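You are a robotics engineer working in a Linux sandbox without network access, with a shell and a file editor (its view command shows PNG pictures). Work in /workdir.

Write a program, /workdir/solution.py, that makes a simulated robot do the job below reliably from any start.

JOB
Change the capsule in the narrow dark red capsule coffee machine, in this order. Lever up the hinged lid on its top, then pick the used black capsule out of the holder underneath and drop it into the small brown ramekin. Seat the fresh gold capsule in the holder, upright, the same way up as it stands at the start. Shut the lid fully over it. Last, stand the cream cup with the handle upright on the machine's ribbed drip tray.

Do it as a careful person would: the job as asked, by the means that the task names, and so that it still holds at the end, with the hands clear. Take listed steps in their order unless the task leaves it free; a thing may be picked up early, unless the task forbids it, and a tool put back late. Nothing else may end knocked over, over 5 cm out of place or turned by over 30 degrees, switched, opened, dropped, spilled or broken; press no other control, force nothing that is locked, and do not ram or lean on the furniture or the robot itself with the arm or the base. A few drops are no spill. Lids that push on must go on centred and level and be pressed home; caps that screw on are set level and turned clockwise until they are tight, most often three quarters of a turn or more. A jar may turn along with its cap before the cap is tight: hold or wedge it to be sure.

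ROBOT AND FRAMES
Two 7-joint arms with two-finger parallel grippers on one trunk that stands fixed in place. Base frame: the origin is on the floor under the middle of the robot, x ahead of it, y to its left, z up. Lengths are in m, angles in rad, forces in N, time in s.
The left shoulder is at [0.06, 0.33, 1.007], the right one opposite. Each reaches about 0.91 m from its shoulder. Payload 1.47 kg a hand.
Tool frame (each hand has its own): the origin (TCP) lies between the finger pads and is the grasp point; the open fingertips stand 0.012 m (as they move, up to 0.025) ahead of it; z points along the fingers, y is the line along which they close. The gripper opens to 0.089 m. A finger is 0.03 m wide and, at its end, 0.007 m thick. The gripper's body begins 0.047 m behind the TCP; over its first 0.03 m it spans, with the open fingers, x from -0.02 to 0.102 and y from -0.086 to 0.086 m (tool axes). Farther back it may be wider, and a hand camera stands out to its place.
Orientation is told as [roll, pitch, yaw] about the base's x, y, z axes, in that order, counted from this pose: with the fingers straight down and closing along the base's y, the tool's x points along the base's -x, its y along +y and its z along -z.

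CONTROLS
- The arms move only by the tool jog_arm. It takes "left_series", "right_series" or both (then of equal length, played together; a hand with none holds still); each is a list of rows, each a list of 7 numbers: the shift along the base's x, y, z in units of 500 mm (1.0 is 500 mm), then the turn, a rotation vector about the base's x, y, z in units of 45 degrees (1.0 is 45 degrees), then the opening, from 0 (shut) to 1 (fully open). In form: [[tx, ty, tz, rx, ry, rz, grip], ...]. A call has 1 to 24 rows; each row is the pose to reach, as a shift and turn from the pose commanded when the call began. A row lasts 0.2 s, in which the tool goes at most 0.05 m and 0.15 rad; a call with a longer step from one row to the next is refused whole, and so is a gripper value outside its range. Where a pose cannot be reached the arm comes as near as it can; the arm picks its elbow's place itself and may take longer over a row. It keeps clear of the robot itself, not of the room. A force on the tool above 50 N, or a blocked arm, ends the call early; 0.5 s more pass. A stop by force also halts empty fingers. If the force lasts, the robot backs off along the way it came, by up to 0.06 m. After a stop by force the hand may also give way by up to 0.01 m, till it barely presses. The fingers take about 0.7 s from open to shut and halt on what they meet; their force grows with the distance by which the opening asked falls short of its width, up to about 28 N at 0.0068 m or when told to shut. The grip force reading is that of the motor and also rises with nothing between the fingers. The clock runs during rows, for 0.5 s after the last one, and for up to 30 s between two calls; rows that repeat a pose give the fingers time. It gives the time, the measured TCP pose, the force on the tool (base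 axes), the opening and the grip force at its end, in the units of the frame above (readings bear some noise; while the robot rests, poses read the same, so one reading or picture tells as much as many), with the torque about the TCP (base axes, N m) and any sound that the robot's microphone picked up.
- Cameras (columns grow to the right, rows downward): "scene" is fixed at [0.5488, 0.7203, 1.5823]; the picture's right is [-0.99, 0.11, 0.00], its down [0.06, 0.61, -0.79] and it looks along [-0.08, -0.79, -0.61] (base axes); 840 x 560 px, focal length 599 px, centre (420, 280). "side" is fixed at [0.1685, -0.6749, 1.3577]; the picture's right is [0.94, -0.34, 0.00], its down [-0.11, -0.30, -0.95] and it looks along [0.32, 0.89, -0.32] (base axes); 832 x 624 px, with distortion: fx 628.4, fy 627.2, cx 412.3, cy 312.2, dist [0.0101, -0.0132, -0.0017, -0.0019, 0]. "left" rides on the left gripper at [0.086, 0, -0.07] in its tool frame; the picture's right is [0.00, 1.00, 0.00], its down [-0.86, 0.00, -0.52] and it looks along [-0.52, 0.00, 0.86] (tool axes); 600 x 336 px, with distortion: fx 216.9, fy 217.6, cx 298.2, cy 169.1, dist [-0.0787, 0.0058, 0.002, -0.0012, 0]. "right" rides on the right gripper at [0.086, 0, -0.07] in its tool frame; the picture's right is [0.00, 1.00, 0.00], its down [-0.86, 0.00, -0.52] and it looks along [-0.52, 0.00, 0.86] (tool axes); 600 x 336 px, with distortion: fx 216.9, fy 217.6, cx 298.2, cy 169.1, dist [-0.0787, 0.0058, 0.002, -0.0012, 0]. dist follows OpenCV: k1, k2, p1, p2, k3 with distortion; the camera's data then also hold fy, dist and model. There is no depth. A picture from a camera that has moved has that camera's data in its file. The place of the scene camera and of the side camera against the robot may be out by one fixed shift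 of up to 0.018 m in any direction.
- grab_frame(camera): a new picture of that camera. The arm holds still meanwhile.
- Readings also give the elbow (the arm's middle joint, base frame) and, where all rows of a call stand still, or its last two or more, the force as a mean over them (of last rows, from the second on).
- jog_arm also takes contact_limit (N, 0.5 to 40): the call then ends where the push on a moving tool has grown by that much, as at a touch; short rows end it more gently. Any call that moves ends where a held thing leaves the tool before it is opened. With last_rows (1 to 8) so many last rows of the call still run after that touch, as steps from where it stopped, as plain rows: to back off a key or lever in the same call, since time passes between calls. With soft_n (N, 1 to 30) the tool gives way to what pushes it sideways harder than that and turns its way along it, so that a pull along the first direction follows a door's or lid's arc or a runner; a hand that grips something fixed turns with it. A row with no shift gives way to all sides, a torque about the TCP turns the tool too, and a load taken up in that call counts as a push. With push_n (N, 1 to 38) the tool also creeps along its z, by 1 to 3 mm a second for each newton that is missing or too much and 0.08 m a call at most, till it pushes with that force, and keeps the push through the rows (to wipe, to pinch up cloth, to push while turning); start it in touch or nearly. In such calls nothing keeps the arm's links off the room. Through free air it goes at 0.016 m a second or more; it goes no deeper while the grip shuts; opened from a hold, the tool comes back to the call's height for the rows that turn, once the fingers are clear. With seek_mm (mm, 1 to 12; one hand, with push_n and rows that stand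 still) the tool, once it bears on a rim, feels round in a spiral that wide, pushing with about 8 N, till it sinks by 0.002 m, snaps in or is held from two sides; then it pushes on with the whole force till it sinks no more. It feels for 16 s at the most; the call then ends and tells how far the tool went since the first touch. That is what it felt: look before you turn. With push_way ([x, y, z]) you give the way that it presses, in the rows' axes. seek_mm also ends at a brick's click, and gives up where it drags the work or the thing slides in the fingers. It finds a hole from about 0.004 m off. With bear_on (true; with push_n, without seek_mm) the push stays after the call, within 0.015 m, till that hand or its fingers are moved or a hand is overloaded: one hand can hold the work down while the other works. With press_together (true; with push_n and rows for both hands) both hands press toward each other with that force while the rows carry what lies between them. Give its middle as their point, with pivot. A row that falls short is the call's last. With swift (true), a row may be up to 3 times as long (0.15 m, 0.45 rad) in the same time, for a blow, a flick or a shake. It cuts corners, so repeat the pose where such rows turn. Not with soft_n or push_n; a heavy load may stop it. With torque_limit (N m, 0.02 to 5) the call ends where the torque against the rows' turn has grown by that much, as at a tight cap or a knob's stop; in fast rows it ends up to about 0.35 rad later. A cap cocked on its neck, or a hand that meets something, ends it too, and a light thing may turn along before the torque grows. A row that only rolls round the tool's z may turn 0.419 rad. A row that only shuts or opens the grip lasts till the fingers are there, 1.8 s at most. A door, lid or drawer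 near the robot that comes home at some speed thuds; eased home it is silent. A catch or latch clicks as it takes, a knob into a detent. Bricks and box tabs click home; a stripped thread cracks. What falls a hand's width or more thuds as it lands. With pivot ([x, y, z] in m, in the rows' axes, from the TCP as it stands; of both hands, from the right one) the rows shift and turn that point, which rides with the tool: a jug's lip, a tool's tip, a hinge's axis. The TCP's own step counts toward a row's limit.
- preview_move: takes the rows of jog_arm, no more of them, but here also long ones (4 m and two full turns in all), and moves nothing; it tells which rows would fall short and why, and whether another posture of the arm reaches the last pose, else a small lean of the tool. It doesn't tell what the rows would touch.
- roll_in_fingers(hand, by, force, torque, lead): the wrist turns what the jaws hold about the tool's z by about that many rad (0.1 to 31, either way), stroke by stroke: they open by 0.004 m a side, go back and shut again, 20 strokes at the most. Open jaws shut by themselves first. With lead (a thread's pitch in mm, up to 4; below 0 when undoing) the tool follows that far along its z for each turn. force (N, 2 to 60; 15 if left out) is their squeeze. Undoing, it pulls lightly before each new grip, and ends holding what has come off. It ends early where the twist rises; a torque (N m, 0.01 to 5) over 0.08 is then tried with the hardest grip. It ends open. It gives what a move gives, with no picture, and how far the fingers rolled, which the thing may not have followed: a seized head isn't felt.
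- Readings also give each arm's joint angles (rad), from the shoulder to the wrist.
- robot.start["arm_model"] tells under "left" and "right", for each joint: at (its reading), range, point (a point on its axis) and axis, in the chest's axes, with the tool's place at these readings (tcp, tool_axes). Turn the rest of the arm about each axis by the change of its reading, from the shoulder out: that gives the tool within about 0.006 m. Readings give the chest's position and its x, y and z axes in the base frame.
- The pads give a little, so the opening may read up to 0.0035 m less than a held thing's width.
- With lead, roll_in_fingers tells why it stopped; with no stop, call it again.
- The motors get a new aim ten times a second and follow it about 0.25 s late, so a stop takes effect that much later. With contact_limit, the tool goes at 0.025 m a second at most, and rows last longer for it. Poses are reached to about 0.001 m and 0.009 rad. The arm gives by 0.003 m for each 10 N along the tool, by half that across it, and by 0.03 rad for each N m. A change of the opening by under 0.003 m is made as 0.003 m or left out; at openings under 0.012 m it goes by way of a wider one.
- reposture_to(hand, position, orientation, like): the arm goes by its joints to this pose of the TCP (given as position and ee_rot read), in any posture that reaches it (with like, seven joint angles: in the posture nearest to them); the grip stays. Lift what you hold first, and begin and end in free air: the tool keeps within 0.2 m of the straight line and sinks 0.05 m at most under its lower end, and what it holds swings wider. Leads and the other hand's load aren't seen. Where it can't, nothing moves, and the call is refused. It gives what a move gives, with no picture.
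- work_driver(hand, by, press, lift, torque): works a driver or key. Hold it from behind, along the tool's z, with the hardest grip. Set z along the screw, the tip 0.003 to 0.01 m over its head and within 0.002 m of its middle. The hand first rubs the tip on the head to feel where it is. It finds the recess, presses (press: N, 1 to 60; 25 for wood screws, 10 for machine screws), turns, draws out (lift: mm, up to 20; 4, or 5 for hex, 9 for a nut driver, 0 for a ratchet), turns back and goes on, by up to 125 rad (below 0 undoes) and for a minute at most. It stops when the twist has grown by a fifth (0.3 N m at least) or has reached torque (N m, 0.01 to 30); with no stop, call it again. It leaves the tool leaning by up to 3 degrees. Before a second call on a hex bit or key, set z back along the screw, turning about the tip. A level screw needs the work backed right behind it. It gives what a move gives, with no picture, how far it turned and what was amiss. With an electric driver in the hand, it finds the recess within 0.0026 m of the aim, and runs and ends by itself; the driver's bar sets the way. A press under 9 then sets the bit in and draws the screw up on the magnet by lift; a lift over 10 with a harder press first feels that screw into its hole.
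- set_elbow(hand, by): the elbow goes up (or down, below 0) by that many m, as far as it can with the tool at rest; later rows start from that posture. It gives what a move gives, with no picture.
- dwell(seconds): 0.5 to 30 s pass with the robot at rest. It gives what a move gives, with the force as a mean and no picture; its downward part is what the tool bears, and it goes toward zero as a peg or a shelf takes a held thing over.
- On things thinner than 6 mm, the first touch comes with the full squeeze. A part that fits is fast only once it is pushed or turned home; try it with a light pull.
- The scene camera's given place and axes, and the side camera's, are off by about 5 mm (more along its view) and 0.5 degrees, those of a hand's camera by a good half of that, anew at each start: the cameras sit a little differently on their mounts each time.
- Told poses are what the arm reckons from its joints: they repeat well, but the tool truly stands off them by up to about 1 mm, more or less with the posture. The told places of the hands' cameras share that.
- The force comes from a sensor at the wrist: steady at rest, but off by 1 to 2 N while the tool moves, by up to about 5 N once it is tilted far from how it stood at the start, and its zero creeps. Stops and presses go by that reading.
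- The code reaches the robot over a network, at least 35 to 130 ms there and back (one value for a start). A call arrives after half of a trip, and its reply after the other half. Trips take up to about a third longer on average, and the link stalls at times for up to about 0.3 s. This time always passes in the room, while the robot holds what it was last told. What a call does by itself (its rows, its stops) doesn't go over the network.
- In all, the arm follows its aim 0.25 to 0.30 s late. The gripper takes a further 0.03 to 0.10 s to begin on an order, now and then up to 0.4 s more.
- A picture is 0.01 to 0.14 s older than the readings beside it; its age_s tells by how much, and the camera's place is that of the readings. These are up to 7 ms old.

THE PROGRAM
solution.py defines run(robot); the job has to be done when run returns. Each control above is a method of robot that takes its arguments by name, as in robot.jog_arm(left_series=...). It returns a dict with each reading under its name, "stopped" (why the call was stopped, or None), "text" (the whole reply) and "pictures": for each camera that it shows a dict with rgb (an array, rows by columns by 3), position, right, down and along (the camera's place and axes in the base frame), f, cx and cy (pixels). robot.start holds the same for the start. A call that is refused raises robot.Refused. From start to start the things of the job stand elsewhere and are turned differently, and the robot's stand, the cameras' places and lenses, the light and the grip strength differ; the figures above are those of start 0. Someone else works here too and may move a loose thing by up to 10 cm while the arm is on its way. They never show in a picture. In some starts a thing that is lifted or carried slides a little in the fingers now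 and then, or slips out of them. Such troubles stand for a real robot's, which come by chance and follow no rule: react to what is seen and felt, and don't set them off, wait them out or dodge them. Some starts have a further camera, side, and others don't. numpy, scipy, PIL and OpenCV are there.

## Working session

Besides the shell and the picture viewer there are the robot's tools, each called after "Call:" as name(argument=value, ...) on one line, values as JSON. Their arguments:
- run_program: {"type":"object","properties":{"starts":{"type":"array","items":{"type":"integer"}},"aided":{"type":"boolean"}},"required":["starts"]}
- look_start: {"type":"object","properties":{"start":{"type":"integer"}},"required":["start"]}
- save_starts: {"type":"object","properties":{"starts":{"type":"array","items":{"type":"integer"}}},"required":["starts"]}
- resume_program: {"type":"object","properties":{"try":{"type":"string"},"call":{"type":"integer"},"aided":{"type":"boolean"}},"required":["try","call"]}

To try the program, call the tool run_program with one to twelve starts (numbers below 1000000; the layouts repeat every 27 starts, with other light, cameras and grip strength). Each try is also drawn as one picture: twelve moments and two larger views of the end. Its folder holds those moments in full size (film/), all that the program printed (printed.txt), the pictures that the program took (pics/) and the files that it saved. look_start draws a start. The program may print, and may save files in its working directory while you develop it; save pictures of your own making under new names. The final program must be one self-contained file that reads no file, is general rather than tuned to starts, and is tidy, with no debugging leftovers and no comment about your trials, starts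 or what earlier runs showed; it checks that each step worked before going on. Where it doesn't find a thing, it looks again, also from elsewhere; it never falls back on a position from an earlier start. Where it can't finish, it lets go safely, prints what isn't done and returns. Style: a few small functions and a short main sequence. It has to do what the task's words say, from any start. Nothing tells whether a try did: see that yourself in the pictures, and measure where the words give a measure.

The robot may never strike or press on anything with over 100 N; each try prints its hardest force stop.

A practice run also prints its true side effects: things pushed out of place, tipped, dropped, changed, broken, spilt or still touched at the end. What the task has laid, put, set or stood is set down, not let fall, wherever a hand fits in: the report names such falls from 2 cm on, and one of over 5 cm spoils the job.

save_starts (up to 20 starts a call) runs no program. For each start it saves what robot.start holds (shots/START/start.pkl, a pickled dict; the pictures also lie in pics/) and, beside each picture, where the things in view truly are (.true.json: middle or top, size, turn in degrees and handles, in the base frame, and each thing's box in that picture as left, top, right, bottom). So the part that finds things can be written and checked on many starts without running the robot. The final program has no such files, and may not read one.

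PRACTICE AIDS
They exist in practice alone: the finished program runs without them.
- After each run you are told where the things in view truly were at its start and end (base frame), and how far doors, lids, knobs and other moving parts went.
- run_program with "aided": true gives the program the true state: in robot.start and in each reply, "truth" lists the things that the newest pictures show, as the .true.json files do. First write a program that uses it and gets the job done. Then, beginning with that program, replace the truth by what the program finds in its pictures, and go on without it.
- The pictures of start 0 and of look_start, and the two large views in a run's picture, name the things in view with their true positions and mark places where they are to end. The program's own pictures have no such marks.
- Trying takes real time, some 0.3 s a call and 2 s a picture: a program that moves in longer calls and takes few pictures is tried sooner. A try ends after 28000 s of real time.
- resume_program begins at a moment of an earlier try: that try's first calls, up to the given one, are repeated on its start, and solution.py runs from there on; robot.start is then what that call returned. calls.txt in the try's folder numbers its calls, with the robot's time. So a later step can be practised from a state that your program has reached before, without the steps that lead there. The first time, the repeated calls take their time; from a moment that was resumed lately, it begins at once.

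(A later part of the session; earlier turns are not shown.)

```bash
cd /workdir && cat src/d_steps.py
```

```text
# ---------------------------------------------------------------- the lid

def bar_pose(room, arm, angle):
    """The pinch on the lid's bar, with the wrist slewed toward the arm's own side."""
    bar = HINGE + Rotation.from_euler('y', angle, degrees=True).apply(BAR)
    return backed(pose(room.at(*bar), room.yaw, 93 - .51 * angle, -90 * arm.sign, slew=25), .012)


def swing_lid(room, arm, angle):
    angles = np.linspace(room.lid, angle, int(abs(angle - room.lid) / 8) + 2)
    arm.move(*[bar_pose(room, arm, a) for a in angles[1:]], step=.013, loaded=True)
    room.lid = angle


def pinch_bar(room, arm):
    grasp = bar_pose(room, arm, room.lid)
    withdraw(room, arm)
    arm.opening = .032
    arm.go(backed(grasp, .09), backed(grasp, .035))
    arm.go(grasp, step=.01, contact_limit=5)
    arm.fingers(.016)
    if not .005 < arm.fingers(0) < .016:
        raise Stuck('the fingers missed the bar of the lid')


def release_bar(arm):
    arm.fingers(.032)
    arm.go(backed(arm.pose, .07), step=.02)


def touch_tray(room, arm, lifter):
    """Sets shut fingers on a front corner of the drip tray; returns the pose from which they came."""
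    tip = room.at(-.055, .04 * arm.sign, TRAY)
    angles = [*product((28, 22, 35), (40, 30, 50), (15, 45, 75)), *product((55, 50), (10, 25, 40), (90, 120))]
    presses = [backed(pose(tip, room.yaw - arm.sign * yaw, tilt, -arm.sign * roll), FINGERTIP + .004)
               for tilt, yaw, roll in angles]
    paths = ([shifted(p, .1 * UP - .09 * toward(p[3])), shifted(p, .025 * UP), p] for p in presses
             if cdist(hand_at(p), hand_at(bar_pose(room, lifter, 0))).min() > .015)
    path = first_reached(arm, (path for path in paths if room.way_clear(*path, margin=.005)))
    if path is None:
        raise Stuck('no way to hold the machine down')
    arm.opening = 0
    arm.go(*path[:2])
    if not arm.touch(shifted(path[2], -.015 * UP), 4):
        raise Stuck('the drip tray was not felt')
    return path[0]


def pull_bar(arm, force):
    """Pulls the pinched bar upward with up to this force; returns the height by which it has come along."""
    start = arm.place[2]
    for _ in range(14):
        stopped = arm.move(shifted(arm.pose, .005 * UP + .0003 * arm.force * [1, 1, 0]), loaded=True)
        if stopped or arm.force[2] < -force or arm.gap < .004 or arm.place[2] > start + .014:
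            break
    return arm.place[2] - start


def release_catch(room, lifter, holder):
    """The machine is lighter than its catch is stiff, so one hand bears on it while the other pulls."""
    pinch, shut = lifter.pose, lifter.place[2]
    for _ in range(3):
        holder.move(*[holder.pose] * 10, loaded=True, push_n=28, push_way=[0, 0, -1], bear_on=True)
        if pull_bar(lifter, 45) > .014 and lifter.gap > .004:
            room.lid += np.degrees(np.arcsin((lifter.place[2] - shut) / -BAR[0]))
            return
        lifter.move(pinch, step=.01, loaded=True)
        room.robot.set_elbow(hand=lifter.side, by=-.025)
    raise Stuck('the catch of the lid does not give')


def open_lid(room):
    lifter, holder = room.arms_by_distance(room.origin)
    look_at_front(room)
    if room.lid < LID_OPEN:
        withdraw(room, lifter)
        way_back = touch_tray(room, holder, lifter)
        pinch_bar(room, lifter)
        if room.lid == 0:
            release_catch(room, lifter, holder)
        swing_lid(room, lifter, LID_OPEN)
        release_bar(lifter)
        holder.move(shifted(holder.pose, .04 * UP), step=.008)
        holder.go(way_back)
        look_at_front(room)
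    return room.lid == LID_OPEN


def shut_lid(room):
    arm = room.arms_by_distance(room.origin)[0]
    look_at_front(room)
    pinch_bar(room, arm)
    arm.clicked = False
    swing_lid(room, arm, min(room.lid, 8))
    for angle in range(int(room.lid) - 4, -24, -2):
        if arm.move(bar_pose(room, arm, angle), loaded=True) or arm.clicked or arm.force[2] > 44:
            break
    arm.move(bar_pose(room, arm, 0), step=.01, loaded=True)
    latched = arm.clicked or pull_bar(arm, 5) < .014 and arm.gap > .004
    release_bar(arm)
    look_at_front(room)
    return latched and room.lid == 0


# ---------------------------------------------------------------- the capsules

CAPSULE_TILT, CAPSULE_MIDDLE, PINCH_HEIGHT = 30, .013, .008
LIFT, FRONT = .032, -.115  # a capsule passes this high over the holder's floor, and goes up and down at this u
LOW_CORNERS = np.array([.015, 0, FINGERTIP - .001])


def pinch_pose(foot, yaw, tilt, behind=.003):
    """The pose that has the lower corners of the fingertips a little above and behind a capsule's foot."""
    p = pose(foot + PINCH_HEIGHT * UP - behind * toward(yaw), yaw, tilt)
    return shifted(p, -axes(p) @ LOW_CORNERS)


def over_holder(room, height, u=0, v=0):
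    return pinch_pose(room.at(u, v, HOLDER_FLOOR + height), room.yaw, CAPSULE_TILT)


def holding(arm, point, yaw, tilt):
    """The pose in which the hand's load is at a point."""
    p = pose(point, yaw, tilt)
    return shifted(p, -axes(p) @ arm.load)


def grip(arm, point, least, most):
    """Shuts the fingers on a thing at this point, whose width has to lie between the bounds."""
    if not least < arm.fingers(0) < most:
        raise Stuck('the fingers have missed')
    arm.load = (point - arm.place) @ arm.axes


def release(arm, opening):
    arm.fingers(opening)
    arm.load = None


def look_into_holder(room, arm):
    """Measures the machine's place from above the holder; returns that view and the capsule in it, or None."""
    approach(room, arm, over_holder(room, .074, -.03))
    view = hand_view(arm)
    fit_machine(room, view, HOLDER_EDGES)
    return view, next((capsule for capsule in (USED, FRESH) if capsule.shows(view, room.at(0, 0, HOLDER_FLOOR))), None)


def take_from_holder(room, arm):
    """The open fingers feel for the holder's rim, then narrow so that they fit in beside the capsule."""
    lifted, front = over_holder(room, LIFT), over_holder(room, LIFT, FRONT)
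    lowered = (low_way(room, front, front) or [])[:1]
    arm.opening = CAPSULE_GAP
    arm.go(over_holder(room, .022, .001))
    arm.touch(over_holder(room, 0, .001))
    arm.go(shifted(arm.pose, .003 * UP))
    arm.fingers(SNUG_GAP)
    if arm.touch(over_holder(room, .001, .001)):
        arm.go(shifted(arm.pose, .001 * UP))
    grip(arm, room.at(0, 0, HOLDER_FLOOR + CAPSULE_MIDDLE), .015, .039)
    arm.go(*between([arm.pose, lifted], .009, 5), *between([lifted, front], .017, 5), *lowered, step=.03)


def capsule_grasps(room, arm, body, foot, heading):
    """Poses in which to take a capsule from the counter; the first two for a lying one serve to stand it up."""
    if body is LYING:
        turns = sorted(range(0, 360, 15), key=lambda turn: (turn % 180 > 0, turn % 90 > 0))
        ways = chain(product((0,), (35, 20)), product(turns, (20, 0, 35, 50)))
        return [pinch_pose(foot, arm.wound(heading + turn, foot), tilt, .015 - tilt / 5000 - .007 * toward(turn)[0])
                for turn, tilt in ways]
    yaws = sorted(arm.bearing(foot) + arm.sign * np.arange(0, 91, 10), key=lambda yaw: abs(yaw - room.yaw))
    others = [arm.wound(yaw, foot) for yaw in range(0, 360, 15)]
    return [pinch_pose(foot, yaw, tilt, .003 if tilt > 25 else .01)
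            for tilt, yaw in chain(product((CAPSULE_TILT, 45, 55), yaws), product((10, 30, 50), others))]


def way_to_capsule(room, arms, opening, *attitude):
    """The first of the arms that can get at a capsule, and its path; grasps like those that failed come last."""
    def failures(p):
        return sum(apart(p, other) < .02 and abs(p[3:] - other[3:]).sum() < 30 for other in room.failed_grasps)

    for margin, arm in product((.005, .002), arms):
        make_room(room, arm)
        paths = ([backed(shifted(p, .04 * UP), .04), shifted(p, .025 * UP), p]
                 for p in sorted(capsule_grasps(room, arm, *attitude), key=failures))
        path = first_reached(arm, (path for path in paths if room.way_clear(*path, opening=opening, margin=margin)
                                   and way_out(room, arm, path[0], opening)))
        if path:
            return arm, path
    raise Stuck('the capsule is out of reach')


def pick_up(room, arms, capsule, body, foot, heading):
    """Feels for the ground beside a capsule and takes it; returns the arm that holds it."""
    opening = CAPSULE_GAP if body is STANDING else WIDE_GAP
    arm, (near, above, grasp) = way_to_capsule(room, arms, opening, body, foot, heading)
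    approach(room, arm, near, opening)
    arm.go(above)
    room.failed_grasps.append(grasp)
    if not capsule.shows(hand_view(arm), foot, .6 if body is STANDING else .4):
        raise Stuck(f'the {capsule.name} does not show between the fingers')
    arm.touch(shifted(grasp, -.015 * UP))
    ground = arm.place[2] - grasp[2] + PINCH_HEIGHT
    if ground > .01:
        raise Stuck(f'something is in the way of the {capsule.name}')
    arm.go(shifted(arm.pose, (.003 if body is LYING else PINCH_HEIGHT) * UP))
    grip(arm, foot + (ground + CAPSULE_MIDDLE) * UP, .019, .042)
    arm.go(shifted(arm.pose, .015 * UP), step=.015)
    room.failed_grasps.clear()
    return arm


def low_way(room, start, *poses):
    """The lowest clear way for a held capsule through the poses; if need be the hand turns upright off the machine."""
    u, v, _ = room.local(start[:3])
    turning = [pose(room.at(min(u, -.21), np.clip(v, -.1, .1), 0), yaw, 0) for yaw in (start[3], poses[0][3])]
    for detour, height in product(([], turning), np.arange(.93, 1.06, .008)):
        stops = [np.r_[p[:2], height, p[3:]] for p in (start, *detour, *poses)]
        way = between([stops[0], *stops], .03, 15)
        carried = np.array(way)[:, :3] - .02 * UP
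        if room.clearance(carried) > .03 and room.hand_clear(*way, opening=SNUG_GAP, margin=.005):
            return stops
    return None


def set_down_paths(room, arm, tilts, turn):
    """Ways to free spots from which a capsule is easily taken again; a hand that has to tilt backward turns first."""
    spots = [room.at(u, v, COUNTER) for u, v in product((-.15, -.19), np.arange(-.3, .31, .05))]
    spots = sorted((spot for spot in spots if room.clearance(spot[None] + .07 * UP) > .069),
                   key=lambda spot: abs(apart(spot, arm.shoulder) - .63))
    for tilt, spot, angle in product(tilts, spots, (20, 50, 80)):
        again = pinch_pose(spot, arm.bearing(spot) + arm.sign * angle, CAPSULE_TILT)
        down = holding(arm, spot + .032 * UP, arm.wound(again[3] + turn, spot), tilt)
        lowest = shifted(down, -.017 * UP)
        if arm.spans(again) and room.hand_clear(down, opening=WIDE_GAP) and room.hand_clear(lowest, again):
            way = low_way(room, arm.pose, pose(down[:3], down[3], max(tilt, 0)), down)
            if way:
                yield [*way, down]


def set_down(room, arm, tilts, turn=0):
    """Puts a held capsule down at a free spot in front of the machine, with the hand turned by so much."""
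    path = first_reached(arm, set_down_paths(room, arm, tilts, turn))
    if path is None:
        raise Stuck('no place to put the capsule down')
    arm.go(*path, step=.025)
    arm.touch(shifted(arm.pose, -.025 * UP))
    release(arm, WIDE_GAP)
    arm.go(backed(shifted(arm.pose, .01 * UP), .06), step=.015)
    arm.move(shifted(path[-3], .06 * UP))


def drop_paths(room, arm):
    """Ways to bring a held capsule into the ramekin, with the fingertips hardly below its rim."""
    bearing = arm.bearing(room.ramekin)
    yaws = sorted(np.arange(-15, 91, 15) * arm.sign + bearing, key=lambda yaw: abs(yaw - room.yaw))
    for height, tilt, yaw in product((.037, .048), (30, 20, 40, 50), yaws):
        p = pose(room.ramekin + height * UP, yaw, tilt)
        drop = shifted(p, -axes(p) @ LOW_CORNERS - axes(p) @ (arm.load - LOW_CORNERS) * [.5, .5, 0])
        if room.hand_clear(drop, ignore='ramekin'):
            u, v, _ = room.local(drop[:3])
            way = low_way(room, arm.pose, np.r_[room.at(min(u, -.1), v, 0), drop[3:]], drop)
            if way:
                yield [*way, drop]


def drop_in_ramekin(room, arm):
    for _ in range(4):
        path = first_reached(arm, drop_paths(room, arm))
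        if path is None:
            raise Stuck('the ramekin is out of reach')
        gate, above, drop = path[-3:]
        arm.go(*path[:-1], step=.025)
        seen = locate(room, RAMEKIN, [hand_view(arm)], room.ramekin)
        if apart(seen, room.ramekin) < .012:
            arm.touch(shifted(drop, seen - room.ramekin))
            if shows_at(RAMEKIN, hand_view(arm), seen):
                release(arm, max(CAPSULE_GAP, arm.gap + .008))
                arm.go(shifted(above, .02 * UP), shifted(gate, .05 * UP), step=.025)
                return
            arm.go(above)
        arm.go(gate)
        room.ramekin = locate(room, RAMEKIN, survey(room))
        if room.ramekin is None:
            break
    raise Stuck('the ramekin is not where it was seen')


def lies_in_ramekin(room):
    view, room.ramekin = find(room, RAMEKIN, room.ramekin)
    return shows_at(USED, view, room.ramekin, .02)


def remove_used_capsule(room):
    arm = room.arms_by_distance(room.origin)[0]
    if look_into_holder(room, arm)[1] is USED:
        take_from_holder(room, arm)
    elif lies_in_ramekin(room):
        return True
    else:
        body, foot, heading = examine(room, USED)
        arm = pick_up(room, room.arms_by_distance(foot), USED, body, foot, heading)
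    drop_in_ramekin(room, arm)
    return lies_in_ramekin(room)


def lower_into_holder(room, arm):
    """Lowers the held capsule by touch, a little to the side where its flange meets the holder's rim."""
    front = over_holder(room, LIFT, FRONT)
    way = low_way(room, arm.pose, front)
    if way is None:
        raise Stuck('no way to the holder')
    arm.go(*way, step=.025)
    arm.go(front, *between([front, over_holder(room, LIFT)], .02, 5), step=.03)
    fit_machine(room, hand_view(arm), HOLDER_EDGES)
    for u, v in ((0, 0), (.004, 0), (-.004, 0), (0, .003), (0, -.003)):
        arm.go(over_holder(room, .024, u, v))
        arm.touch(over_holder(room, -.005, u, v))
        if arm.place[2] < over_holder(room, .011)[2]:
            release(arm, arm.gap + .005)
            arm.go(over_holder(room, .024, u, v), step=.01)
            return
        arm.go(over_holder(room, .024, u, v))
    raise Stuck('the fresh capsule does not go into the holder')


def stands_in_holder(room, view):
    """Whether the gold that shows above the holder's rim has the outline of a standing capsule."""
    _, within, beyond = capsule_outline(view, STANDING, np.r_[room.at(0, 0, HOLDER_FLOOR), 0])
    seen = beyond[:, 2] > HOLDER_FLOOR + .009

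    def score(shifts):
        return view.share(GOLD, placed(within[seen], shifts)) - view.share(GOLD, placed(beyond[seen], shifts))

    return best(score, 0, (.004, .004, 0, 0), (.001, .001, 1, 1), 1)[1] > .6


def fetch_fresh_capsule(room, arms):
    """Tells whether the first arm holds the capsule as the holder needs it; else it is put down more handily."""
    body, foot, heading = examine(room, FRESH)
    arm = pick_up(room, arms, FRESH, body, foot, heading)
    yaw, tilt = arm.pose[3:5]
    turn = wrap(yaw - heading) if body is LYING else 0
    if body is STANDING and arm is arms[0] and abs(tilt - CAPSULE_TILT) < 5:
        return True
    if body is INVERTED or body is LYING and abs(turn) < 5 and tilt > 10:
        set_down(room, arm, (tilt - 80, tilt - 70), 180)
    else:
        set_down(room, arm, [tilt], turn)
    return False


def seat_fresh_capsule(room):
    arms = room.arms_by_distance(room.origin)
    view, capsule = look_into_holder(room, arms[0])
    if capsule is None and fetch_fresh_capsule(room, arms):
        lower_into_holder(room, arms[0])
        view, capsule = look_into_holder(room, arms[0])
    if capsule is None or capsule is FRESH and stands_in_holder(room, view):
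        return capsule is FRESH
    take_from_holder(room, arms[0])
    set_down(room, arms[0], [CAPSULE_TILT])
    return False


# ---------------------------------------------------------------- the cup

def rim_pose(foot, yaw, tilt, side):
    """The pinch on the cup's rim, on the left (side 1) or right (side -1) of the approach."""
    rim = foot + .045 * toward(yaw + 90 * side) + (CUP_HEIGHT - .002) * UP
    return pose(rim - .01 * np.sin(np.radians(tilt)) * toward(yaw), yaw, tilt, lean=-7 * side)


def cup_points(foot):
    return np.array([foot + radius * toward(angle) + z * UP for angle in range(0, 360, 30)
                     for radius, z in ((.025, .008), (.04, .025), (CUP_RADIUS, .045), (CUP_RADIUS, CUP_HEIGHT))])


def handle_points(foot, handle):
    return np.array([foot + reach * toward(handle) + z * UP
                     for reach, z in ((.06, .025), (HANDLE_REACH, .045), (.08, .068))])


def cup_routes(room, foot, goal, gates):
    """Routes for the cup's foot, by one of the gates and if need be round the ramekin, the lowest first."""
    detours = [[]] + [[room.ramekin + .115 * toward(angle)] for angle in range(0, 360, 45)]
    for lift, detour, gate in product(COUNTER + np.array([.015, .035, .055]), detours, gates):
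        stops = [np.r_[stop[:2], max(lift, stop[2] + .012)] for stop in (foot, *detour, gate)] + [goal + .012 * UP]
        route = np.array(between([stops[0], *stops], .025, 1))
        depths = room.local(route)[:, 0]
        over_counter = depths.min() > min(-.255, depths[0]) - .001
        if over_counter and all(room.clearance(cup_points(point), 'cup') > .01 for point in route[3:]):
            yield route


def cup_ways(room, cup, goal, gates, yaws, tilt, side):
    """Paths for the hand that carry a cup (foot, handle direction) to the goal."""
    foot, handle = cup
    ends = [(start, end) for start, end in yaws
            if abs(wrap(handle - start - 90 * side)) > 48
            and room.hand_clear(rim_pose(foot, start, tilt, side), rim_pose(goal, end, tilt, side), ignore='cup')
            and room.clearance(handle_points(goal, handle + end - start), 'cup') > .007]
    for route in cup_routes(room, foot, goal, gates) if ends else ():
        for start, end in ends:
            turning = np.linspace(start, end, max(2, len(route) - 4))
            yaws = np.r_[turning, [end] * 4][:len(route)]
            hands = [rim_pose(point, yaw, tilt, side) for point, yaw in zip(route, yaws)]
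            if room.hand_clear(*hands, ignore='cup') and all(
                    room.clearance(handle_points(point, handle + yaw - start), 'cup') > .007
                    for point, yaw in zip(route[3:], yaws[3:])):
                grasp = rim_pose(foot, start, tilt, side)
                yield [shifted(grasp, .045 * UP), grasp, *hands, rim_pose(goal, end, tilt, side)]


def ways_to_tray(room, arm, cup):
    goal = room.at(-.023, 0, TRAY)
    gates = [goal - .11 * toward(room.yaw - arm.sign * angle) for angle in (35, 65, 0, 90)]
    pairs = sorted(product(range(-60, 41, 10), (25, 35, 15, 45)), key=lambda pair: abs(pair[0]) + abs(pair[1] - 25))
    yaws = [(room.yaw - arm.sign * start, room.yaw - arm.sign * end) for start, end in pairs]
    yaws = [(start, end) for start, end in yaws if arm.sign * (start - arm.bearing(cup[0])) > -15
            and arm.spans(rim_pose(cup[0], start, 50, -arm.sign))]
    return cup_ways(room, cup, goal, gates, yaws, 50, -arm.sign)


def ways_to_stage(room, arm):
    """Ways to stand the cup down where, and so turned that, it can be taken on to the tray."""
    spots = [room.at(u, arm.sign * v, COUNTER) for u, v in product((-.19, -.15, -.22), np.arange(0, .45, .05))]
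    spots = [spot for spot in spots if np.linalg.norm((spot - arm.shoulder)[:2]) > .43]
    turns = [wrap(room.yaw - arm.sign * angle - room.handle) for angle in (150, 195, 240)]
    for spot, turn in product(sorted(spots, key=lambda spot: np.linalg.norm(spot - room.cup)), sorted(turns, key=abs)):
        middles = arm.bearing(room.cup) + arm.sign * np.array([90, 110, 70, 130, 150])
        yaws = [(middle - turn / 2, middle + turn / 2) for middle in middles]
        for side in (1, -1):
            way = next(cup_ways(room, (room.cup, room.handle), spot, [spot], yaws, 0, side), None)
            if way and next(ways_to_tray(room, arm, (spot, room.handle + turn)), None):
                yield way


def carry_cup(room, arm, path):
    above, grasp, *carry, place = path
    arm.opening = .032
    arm.go(shifted(above, .03 * UP), above)
    if not shows_at(CUP, hand_view(arm), room.cup):
        raise Stuck('the cup has been moved')
    if arm.touch(grasp, 3) and arm.place[2] > grasp[2] + .005:
        raise Stuck('something is in the way of the cup')
    grip(arm, room.cup, .003, .02)
    arm.go(*carry, step=.008)
    arm.touch(shifted(place, -.01 * UP), 3)
    room.cup, room.handle = arm.place + arm.axes @ arm.load, room.handle + place[3] - grasp[3]
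    release(arm, .026)
    arm.go(backed(arm.pose, .07), step=.015)


def stands_on_tray(room):
    return shows_at(CUP, look_at_front(room), room.at(-.023, 0, TRAY), .02)


def serve_cup(room):
    if stands_on_tray(room):
        return True
    _, room.ramekin = find(room, RAMEKIN, room.ramekin)
    find_cup(room, room.cup)
    arm = room.arms_by_distance(room.cup)[0]
    make_room(room, arm)
    path = first_reached(arm, chain(ways_to_tray(room, arm, (room.cup, room.handle)), ways_to_stage(room, arm)))
    if path is None:
        raise Stuck('no way to carry the cup')
    carry_cup(room, arm, path)
    return stands_on_tray(room)


# ---------------------------------------------------------------- the job

def let_go(room, arm):
    """Sets down what a hand still holds, opens it and takes it out of the way."""
    if arm.load is not None and arm.gap > .003:
        u, v, z = room.local(arm.pose[:3])
        if z > HOLDER_TOP:
            arm.move(*[np.r_[room.at(min(u, limit), v, 1.137), arm.pose[3:]] for limit in (u, -.13)], step=.015)
        arm.move(np.r_[arm.pose[:2], COUNTER, arm.pose[3:]], step=.005, contact_limit=2)
    if arm.opening == 0 and arm.gap > .003:
        arm.fingers(arm.gap + .02)
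    arm.load = None
    if arm.opening < FULL_GAP:
        arm.move(backed(arm.pose, .06), step=.015)
    withdraw(room, arm)


def persevere(room, step):
    """Repeats a step, after a look round from changing places, till it tells that it is done."""
    for aside in (0, 0, .1, -.1, 0, .05, -.05, 0, .1, -.1):
        try:
            look_round(room, aside)
            if step(room):
                return True
        except (Stuck, room.robot.Refused) as trouble:
            print(f'{step.__name__}: {trouble}')
            for arm in sorted(room.arms, key=lambda arm: -arm.place[2]):
                with suppress(room.robot.Refused):
                    let_go(room, arm)
    return False


def run(robot):
    room = Room(robot)
    steps = [open_lid, remove_used_capsule, seat_fresh_capsule, shut_lid, serve_cup]
    while steps and persevere(room, steps[0]):
        steps.pop(0)
    for arm in room.arms:
        with suppress(robot.Refused):
            withdraw(room, arm)
    print('Not done: ' + ', '.join(step.__name__.replace('_', ' ') for step in steps) if steps else 'Done.')
```

```bash
cd /workdir && cat src/a_base.py src/b_room.py
```

```text
"""Changes the capsule in the coffee machine and stands the cup on its drip tray.

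Lengths are in m and angles in degrees. The machine's frame has its origin under the middle of
the capsule holder, u toward the wall and v to the left; heights count from the floor.
A pose is a vector: the TCP's x, y, z, then the angles that `axes` takes.
"""
from contextlib import suppress
from functools import cache
from itertools import chain, islice, product

import cv2
import numpy as np
from scipy.optimize import least_squares
from scipy.spatial.distance import cdist
from scipy.spatial.transform import Rotation

COUNTER, TRAY, HOLDER_FLOOR, HOLDER_TOP = .86, .88, 1.065, 1.08
HINGE, BAR = np.array([.043, 0, 1.092]), np.array([-.113, 0, .006])
LID_OPEN = 80
RAMEKIN_RADIUS, RAMEKIN_HEIGHT = .041, .042
DISH_RADIUS, DISH_HEIGHT, DISH_FLOOR = .07, .021, .004
CUP_RADIUS, CUP_HEIGHT, HANDLE_REACH = .0475, .077, .085
SNUG_GAP, CAPSULE_GAP, WIDE_GAP, FULL_GAP, FINGERTIP = .028, .04, .05, .089, .025
UP = np.array([0., 0, 1])


class Stuck(Exception):
    """A step cannot be done."""


# ---------------------------------------------------------------- poses and arms

def toward(yaw):
    return np.array([np.cos(np.radians(yaw)), np.sin(np.radians(yaw)), 0])


def wrap(angle):
    return (angle + 180) % 360 - 180


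def apart(one, other):
    """The level distance between two places; infinite if either is unknown."""
    return np.inf if one is None or other is None else np.linalg.norm(one[:2] - other[:2])


def pose(point, yaw, tilt, roll=0, lean=0, slew=0):
    return np.r_[point, yaw, tilt, roll, lean, slew]


def axes(p):
    """Tool axes: fingers tilted toward yaw, leant sideways, rolled, and slewed about the closing line."""
    yaw, tilt, roll, lean, slew = p[3:]
    return (Rotation.from_euler('ZXY', [yaw, lean, 180 - tilt], degrees=True)
            * Rotation.from_euler('ZY', [roll, slew], degrees=True)).as_matrix()


def shifted(p, by):
    return np.r_[p[:3] + by, p[3:]]


def backed(p, by):
    return shifted(p, -by * axes(p)[:, 2])


def between(path, step, turn):
    """The poses along a path after its first, at most step and turn apart."""
    poses = []
    for a, b in zip(path, path[1:]):
        change = b - a
        count = int(max(np.linalg.norm(change[:3]) / step, np.abs(change[3:]).sum() / turn)) + 1
        poses += [a + change * (k + 1) / count for k in range(count)]
    return poses


class Arm:
    def __init__(self, robot, side):
        self.robot, self.side, self.sign = robot, side, 1 if side == 'left' else -1
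        self.shoulder = np.array([.06, .33 * self.sign, 1.007])
        self.rest = pose([.33, .28 * self.sign, 1.25], 15 * self.sign, 0)
        self.rest_joints = [.55 + .18 * self.sign, -.5, -.2 - .1 * self.sign, 1.64, -.1, 2., -2.55]
        self.read(robot.start)
        self.pose, self.aim = self.measured_pose([self.rest]), self.axes
        self.opening, self.clicked = FULL_GAP, False
        self.load = None  # the middle of what the hand carries, in tool axes
        self.open_pictures, self.mount = [robot.start['pictures'][side]['rgb']], np.zeros(3)

    def read(self, reply):
        self.place = np.array(reply[self.side + '_position'])
        self.axes = Rotation.from_euler('xyz', reply[self.side + '_ee_rot']).as_matrix() * [-1, 1, -1]
        self.gap = reply[self.side + '_finger_gap']
        self.force = np.array(reply[self.side + '_ft_force'])
        self.joints = np.array(reply[self.side + '_joint angles'])

    def measured_pose(self, planned):
        """Where the tool is, told in angles near to those of the nearest planned pose."""
        def misfit(angles):
            return Rotation.from_matrix(axes(np.r_[0, 0, 0, angles]) @ self.axes.T).as_rotvec(degrees=True)

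        angles = min((p[3:] for p in planned), key=lambda a: np.linalg.norm(misfit(a)))
        if np.linalg.norm(misfit(angles)) > 1:
            angles = least_squares(lambda a: np.r_[misfit(a), .02 * (a - angles)], angles).x
        return np.r_[self.place, angles]

    def bearing(self, point):
        """The direction in which a point lies from the shoulder."""
        return np.degrees(np.arctan2(*(point[:3] - self.shoulder)[1::-1]))

    def wound(self, yaw, point):
        """A yaw, told within the full turn that the wrist can make at a point."""
        limit = self.bearing(point) - 15 * self.sign
        return limit + (yaw - limit) % (360 * self.sign)

    def row(self, p):
        turn = Rotation.from_matrix(axes(p) @ self.aim.T).as_rotvec(degrees=True)
        return np.r_[(p[:3] - self.pose[:3]) / .5, turn / 45, self.opening / FULL_GAP].tolist()

    def spans(self, p):
        """Whether the wrist is neither too near to the shoulder nor too far from it."""
        return .25 < np.linalg.norm(backed(p, .247)[:3] - self.shoulder) < .69

    def reaches(self, path):
        """Whether the arm can follow a path from where it is."""
        if not all(map(self.spans, path)):
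            return False
        path = path if len(path) < 12 else [*path[:2], *path[2:-1:len(path) // 8], path[-1]]
        rows = np.array([self.row(p) for p in between([self.pose, *path], .3, 45)])
        for before, turn in zip(rows[:, 3:6], rows[1:, 3:6]):
            long_way = turn * (1 - 8 / max(np.linalg.norm(turn), 1e-6))
            turn[:] = min(turn, long_way, key=lambda way: np.linalg.norm(way - before))
        preview = self.robot.preview_move(**{self.side + '_series': rows[-24:].tolist()})
        return f'{self.side} hand would fall short' not in preview

    def move(self, *path, step=.04, loaded=False, **options):
        """Follows a path in rows of at most this step; returns why it ended early, or None."""
        poses = between([self.pose, *path], step, min(7.5, step * 400))
        while poses:
            part, poses = poses[:20], poses[20:]
            reply = self.robot.jog_arm(**{self.side + '_series': [self.row(p) for p in part]}, **options)
            self.read(reply)
            self.clicked |= 'click' in reply['text']
            self.pose, self.aim = part[-1], axes(part[-1])
            if reply['stopped'] or not loaded and np.linalg.norm(self.place - self.pose[:3]) > .005:
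                self.pose = self.measured_pose(part)
                self.aim = self.axes
                return reply['stopped'] or 'fell short'
        return None

    def go(self, *path, **options):
        """Follows a path through free air."""
        trouble = self.move(*path, **options)
        if trouble == 'fell short':
            trouble = self.move(path[-1], **options)
        if trouble:
            raise Stuck(f'the {self.side} arm was stopped on its way ({trouble})')

    def unwind(self):
        """Goes to the resting place by the joints, which undoes a twisted posture."""
        for rise in (0, .05, -.05, .1, -.1):
            goal = shifted(self.rest, rise * UP)
            with suppress(self.robot.Refused):
                self.read(self.robot.reposture_to(hand=self.side, position=goal[:3].tolist(), like=self.rest_joints,
                                                  orientation=[0, 0, float(np.radians(goal[3]))]))
                self.pose, self.aim = goal, axes(goal)
                return

    def touch(self, target, force=2.5):
        """Creeps toward a pose, and tries once more if stopped far from it; tells whether the hand met something."""
        stopped = self.move(target, step=.003, contact_limit=force)
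        if stopped and np.linalg.norm(self.place - target[:3]) > .017:
            stopped = self.move(target, step=.003, contact_limit=force)
        if self.load is not None and self.gap < .003:
            raise Stuck('the load has slipped from the fingers')
        return stopped is not None

    def fingers(self, opening):
        self.opening = opening
        self.move(self.pose, loaded=True)
        return self.gap


# ---------------------------------------------------------------- the room and the way through it

def box_points(x0, x1, y, z0, z1):
    return product(*(np.linspace(a, b, int((b - a) / .03) + 2) for a, b in ((x0, x1), (-y, y), (z0, z1))))


@cache
def hand_points(opening):
    """In tool axes: knuckles, body, motor box, camera, wrist and, if an opening is given, the fingers."""
    boxes = [(-.018, .018, .048 + .43 * opening, -.07, -.03), (-.033, .033, .045, -.17, -.08),
             (-.057, -.035, .02, -.13, -.09), (.076, .106, .022, -.1, -.073), (-.04, .04, .04, -.29, -.17)]
    fingers = product(np.linspace(-.015, .015, 6), np.outer((1, -1), (opening / 2, opening / 2 + .007)).flat,
                      (-.015, 0, FINGERTIP - 1.6 * opening ** 2))
    return np.array([*chain(*(box_points(*box) for box in boxes)), *(fingers if opening else ())])


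def hand_at(p, opening=0):
    return p[:3] + hand_points(opening) @ axes(p).T


# In the machine's frame: counter, tray, body, head, spout, the lid shut and open, and the strips
# along the wall on both sides, where other appliances stand.
FIXED = np.array([
    [(-.32, -2, 0), (.4, 2, COUNTER)], [(-.071, -.06, 0), (.05, .06, TRAY)], [(.04, -.06, 0), (.3, .06, 1.09)],
    [(-.044, -.048, 1.025), (.05, .048, 1.11)], [(-.014, -.014, 1.01), (.014, .014, 1.03)],
    [(-.074, -.035, 1.09), (0, .035, 1.105)], [(.015, -.045, 1.09), (.075, .045, 1.215)],
    [(-.055, -2, 0), (.4, -.215, 1.2)], [(-.02, .19, 0), (.4, 2, 1.3)]])


class Room:
    """The two arms and where the things were last seen."""

    def __init__(self, robot):
        self.robot = robot
        self.arms = Arm(robot, 'left'), Arm(robot, 'right')
        self.origin = self.yaw = self.views = None
        self.ramekin = self.dish = self.cup = self.handle = None
        self.lid, self.failed_grasps = 0, []

    def at(self, u, v, z):
        return self.origin + u * toward(self.yaw) + v * toward(self.yaw + 90) + z * UP

    def local(self, points):
        return (points - self.origin) @ np.array([toward(self.yaw), toward(self.yaw + 90), UP]).T

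    def arms_by_distance(self, point):
        return sorted(self.arms, key=lambda arm: apart(arm.shoulder, point))

    def clearance(self, points, ignore=''):
        """The least distance from the points to the furniture, the ramekin, the cup and the rim of the dish."""
        local = self.local(points)[:, None]
        least = np.linalg.norm(local - np.clip(local, FIXED[:, 0], FIXED[:, 1]), axis=2).min()
        handle = None if self.cup is None else self.cup + .065 * toward(self.handle)
        for name, foot, radius, height in (
                ('ramekin', self.ramekin, RAMEKIN_RADIUS, RAMEKIN_HEIGHT),
                ('dish', self.dish, DISH_RADIUS, DISH_HEIGHT),
                ('cup', self.cup, CUP_RADIUS, CUP_HEIGHT), ('cup', handle, .02, CUP_HEIGHT)):
            if foot is not None and name not in ignore:
                beside = np.linalg.norm((points - foot)[:, :2], axis=1) - radius
                above = points[:, 2] - foot[2] - height
                least = min(least, np.hypot(beside if name == 'dish' else beside.clip(0), above.clip(0)).min())
        return least

    def hand_clearance(self, poses, opening=0, ignore=''):
        return self.clearance(np.concatenate([hand_at(p, opening) for p in poses]), ignore)

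    def hand_clear(self, *poses, margin=.008, **options):
        return all(self.hand_clearance([p], **options) > margin for p in poses)

    def way_clear(self, *path, **options):
        return self.hand_clear(*between(path, .03, 15), **options)


def first_reached(arm, paths):
    """The first of the paths that the arm can follow from where it is, or None."""
    return next((path for path in paths if arm.reaches(path)), None)


def way_out(room, arm, p, opening):
    """One or two poses on a clear way from this one to the resting place, or none."""
    u, v, z = room.local(p[:3])
    gates = [np.r_[room.at(min(u, front), v, max(z, height)), p[3:]]
             for front, height in ((-.15, 1.06), (-.15, 1.), (u, 1.06), (-.2, 1.06), (-.15, z), (-.25, 1.))]
    upright = np.r_[room.at(-.24, np.clip(v, -.1, .1), max(z, 1.1)), p[3], 0, p[5:]]
    ways = ([gate, *turning] for turning, gate in product(([], [upright]), gates))
    return next((way for way in ways if room.way_clear(p, *way, arm.rest, opening=opening)), [])


def withdraw(room, arm):
    """Brings a hand that is free of the work to its resting place."""
    if np.linalg.norm(arm.pose[:3] - arm.rest[:3]) < .01:
        return
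    if room.origin is not None:
        arm.move(*way_out(room, arm, arm.pose, arm.opening) or [backed(arm.pose, .08)])
    if arm.reaches([arm.rest]):
        arm.move(arm.rest)
    else:
        arm.move(np.r_[arm.rest[:2] + .3 * (arm.pose[:2] - arm.rest[:2]), max(arm.pose[2], 1.15), arm.pose[3:]])
    if np.abs(arm.joints - arm.rest_joints).max() > .8 or np.linalg.norm(arm.place - arm.rest[:3]) > .01:
        arm.unwind()


def make_room(room, arm):
    withdraw(room, room.arms[arm.side == 'left'])


def approach(room, arm, goal, opening=FULL_GAP):
    """Takes an empty hand to a pose, by way of its resting place if it cannot go there directly."""
    make_room(room, arm)
    if not (room.way_clear(arm.pose, goal, opening=max(opening, arm.opening)) and arm.reaches([goal])):
        withdraw(room, arm)
    arm.opening = opening
    if not room.way_clear(arm.pose, goal, opening=opening):
        arm.go(*way_out(room, arm, goal, opening)[::-1])
    arm.go(goal)
```

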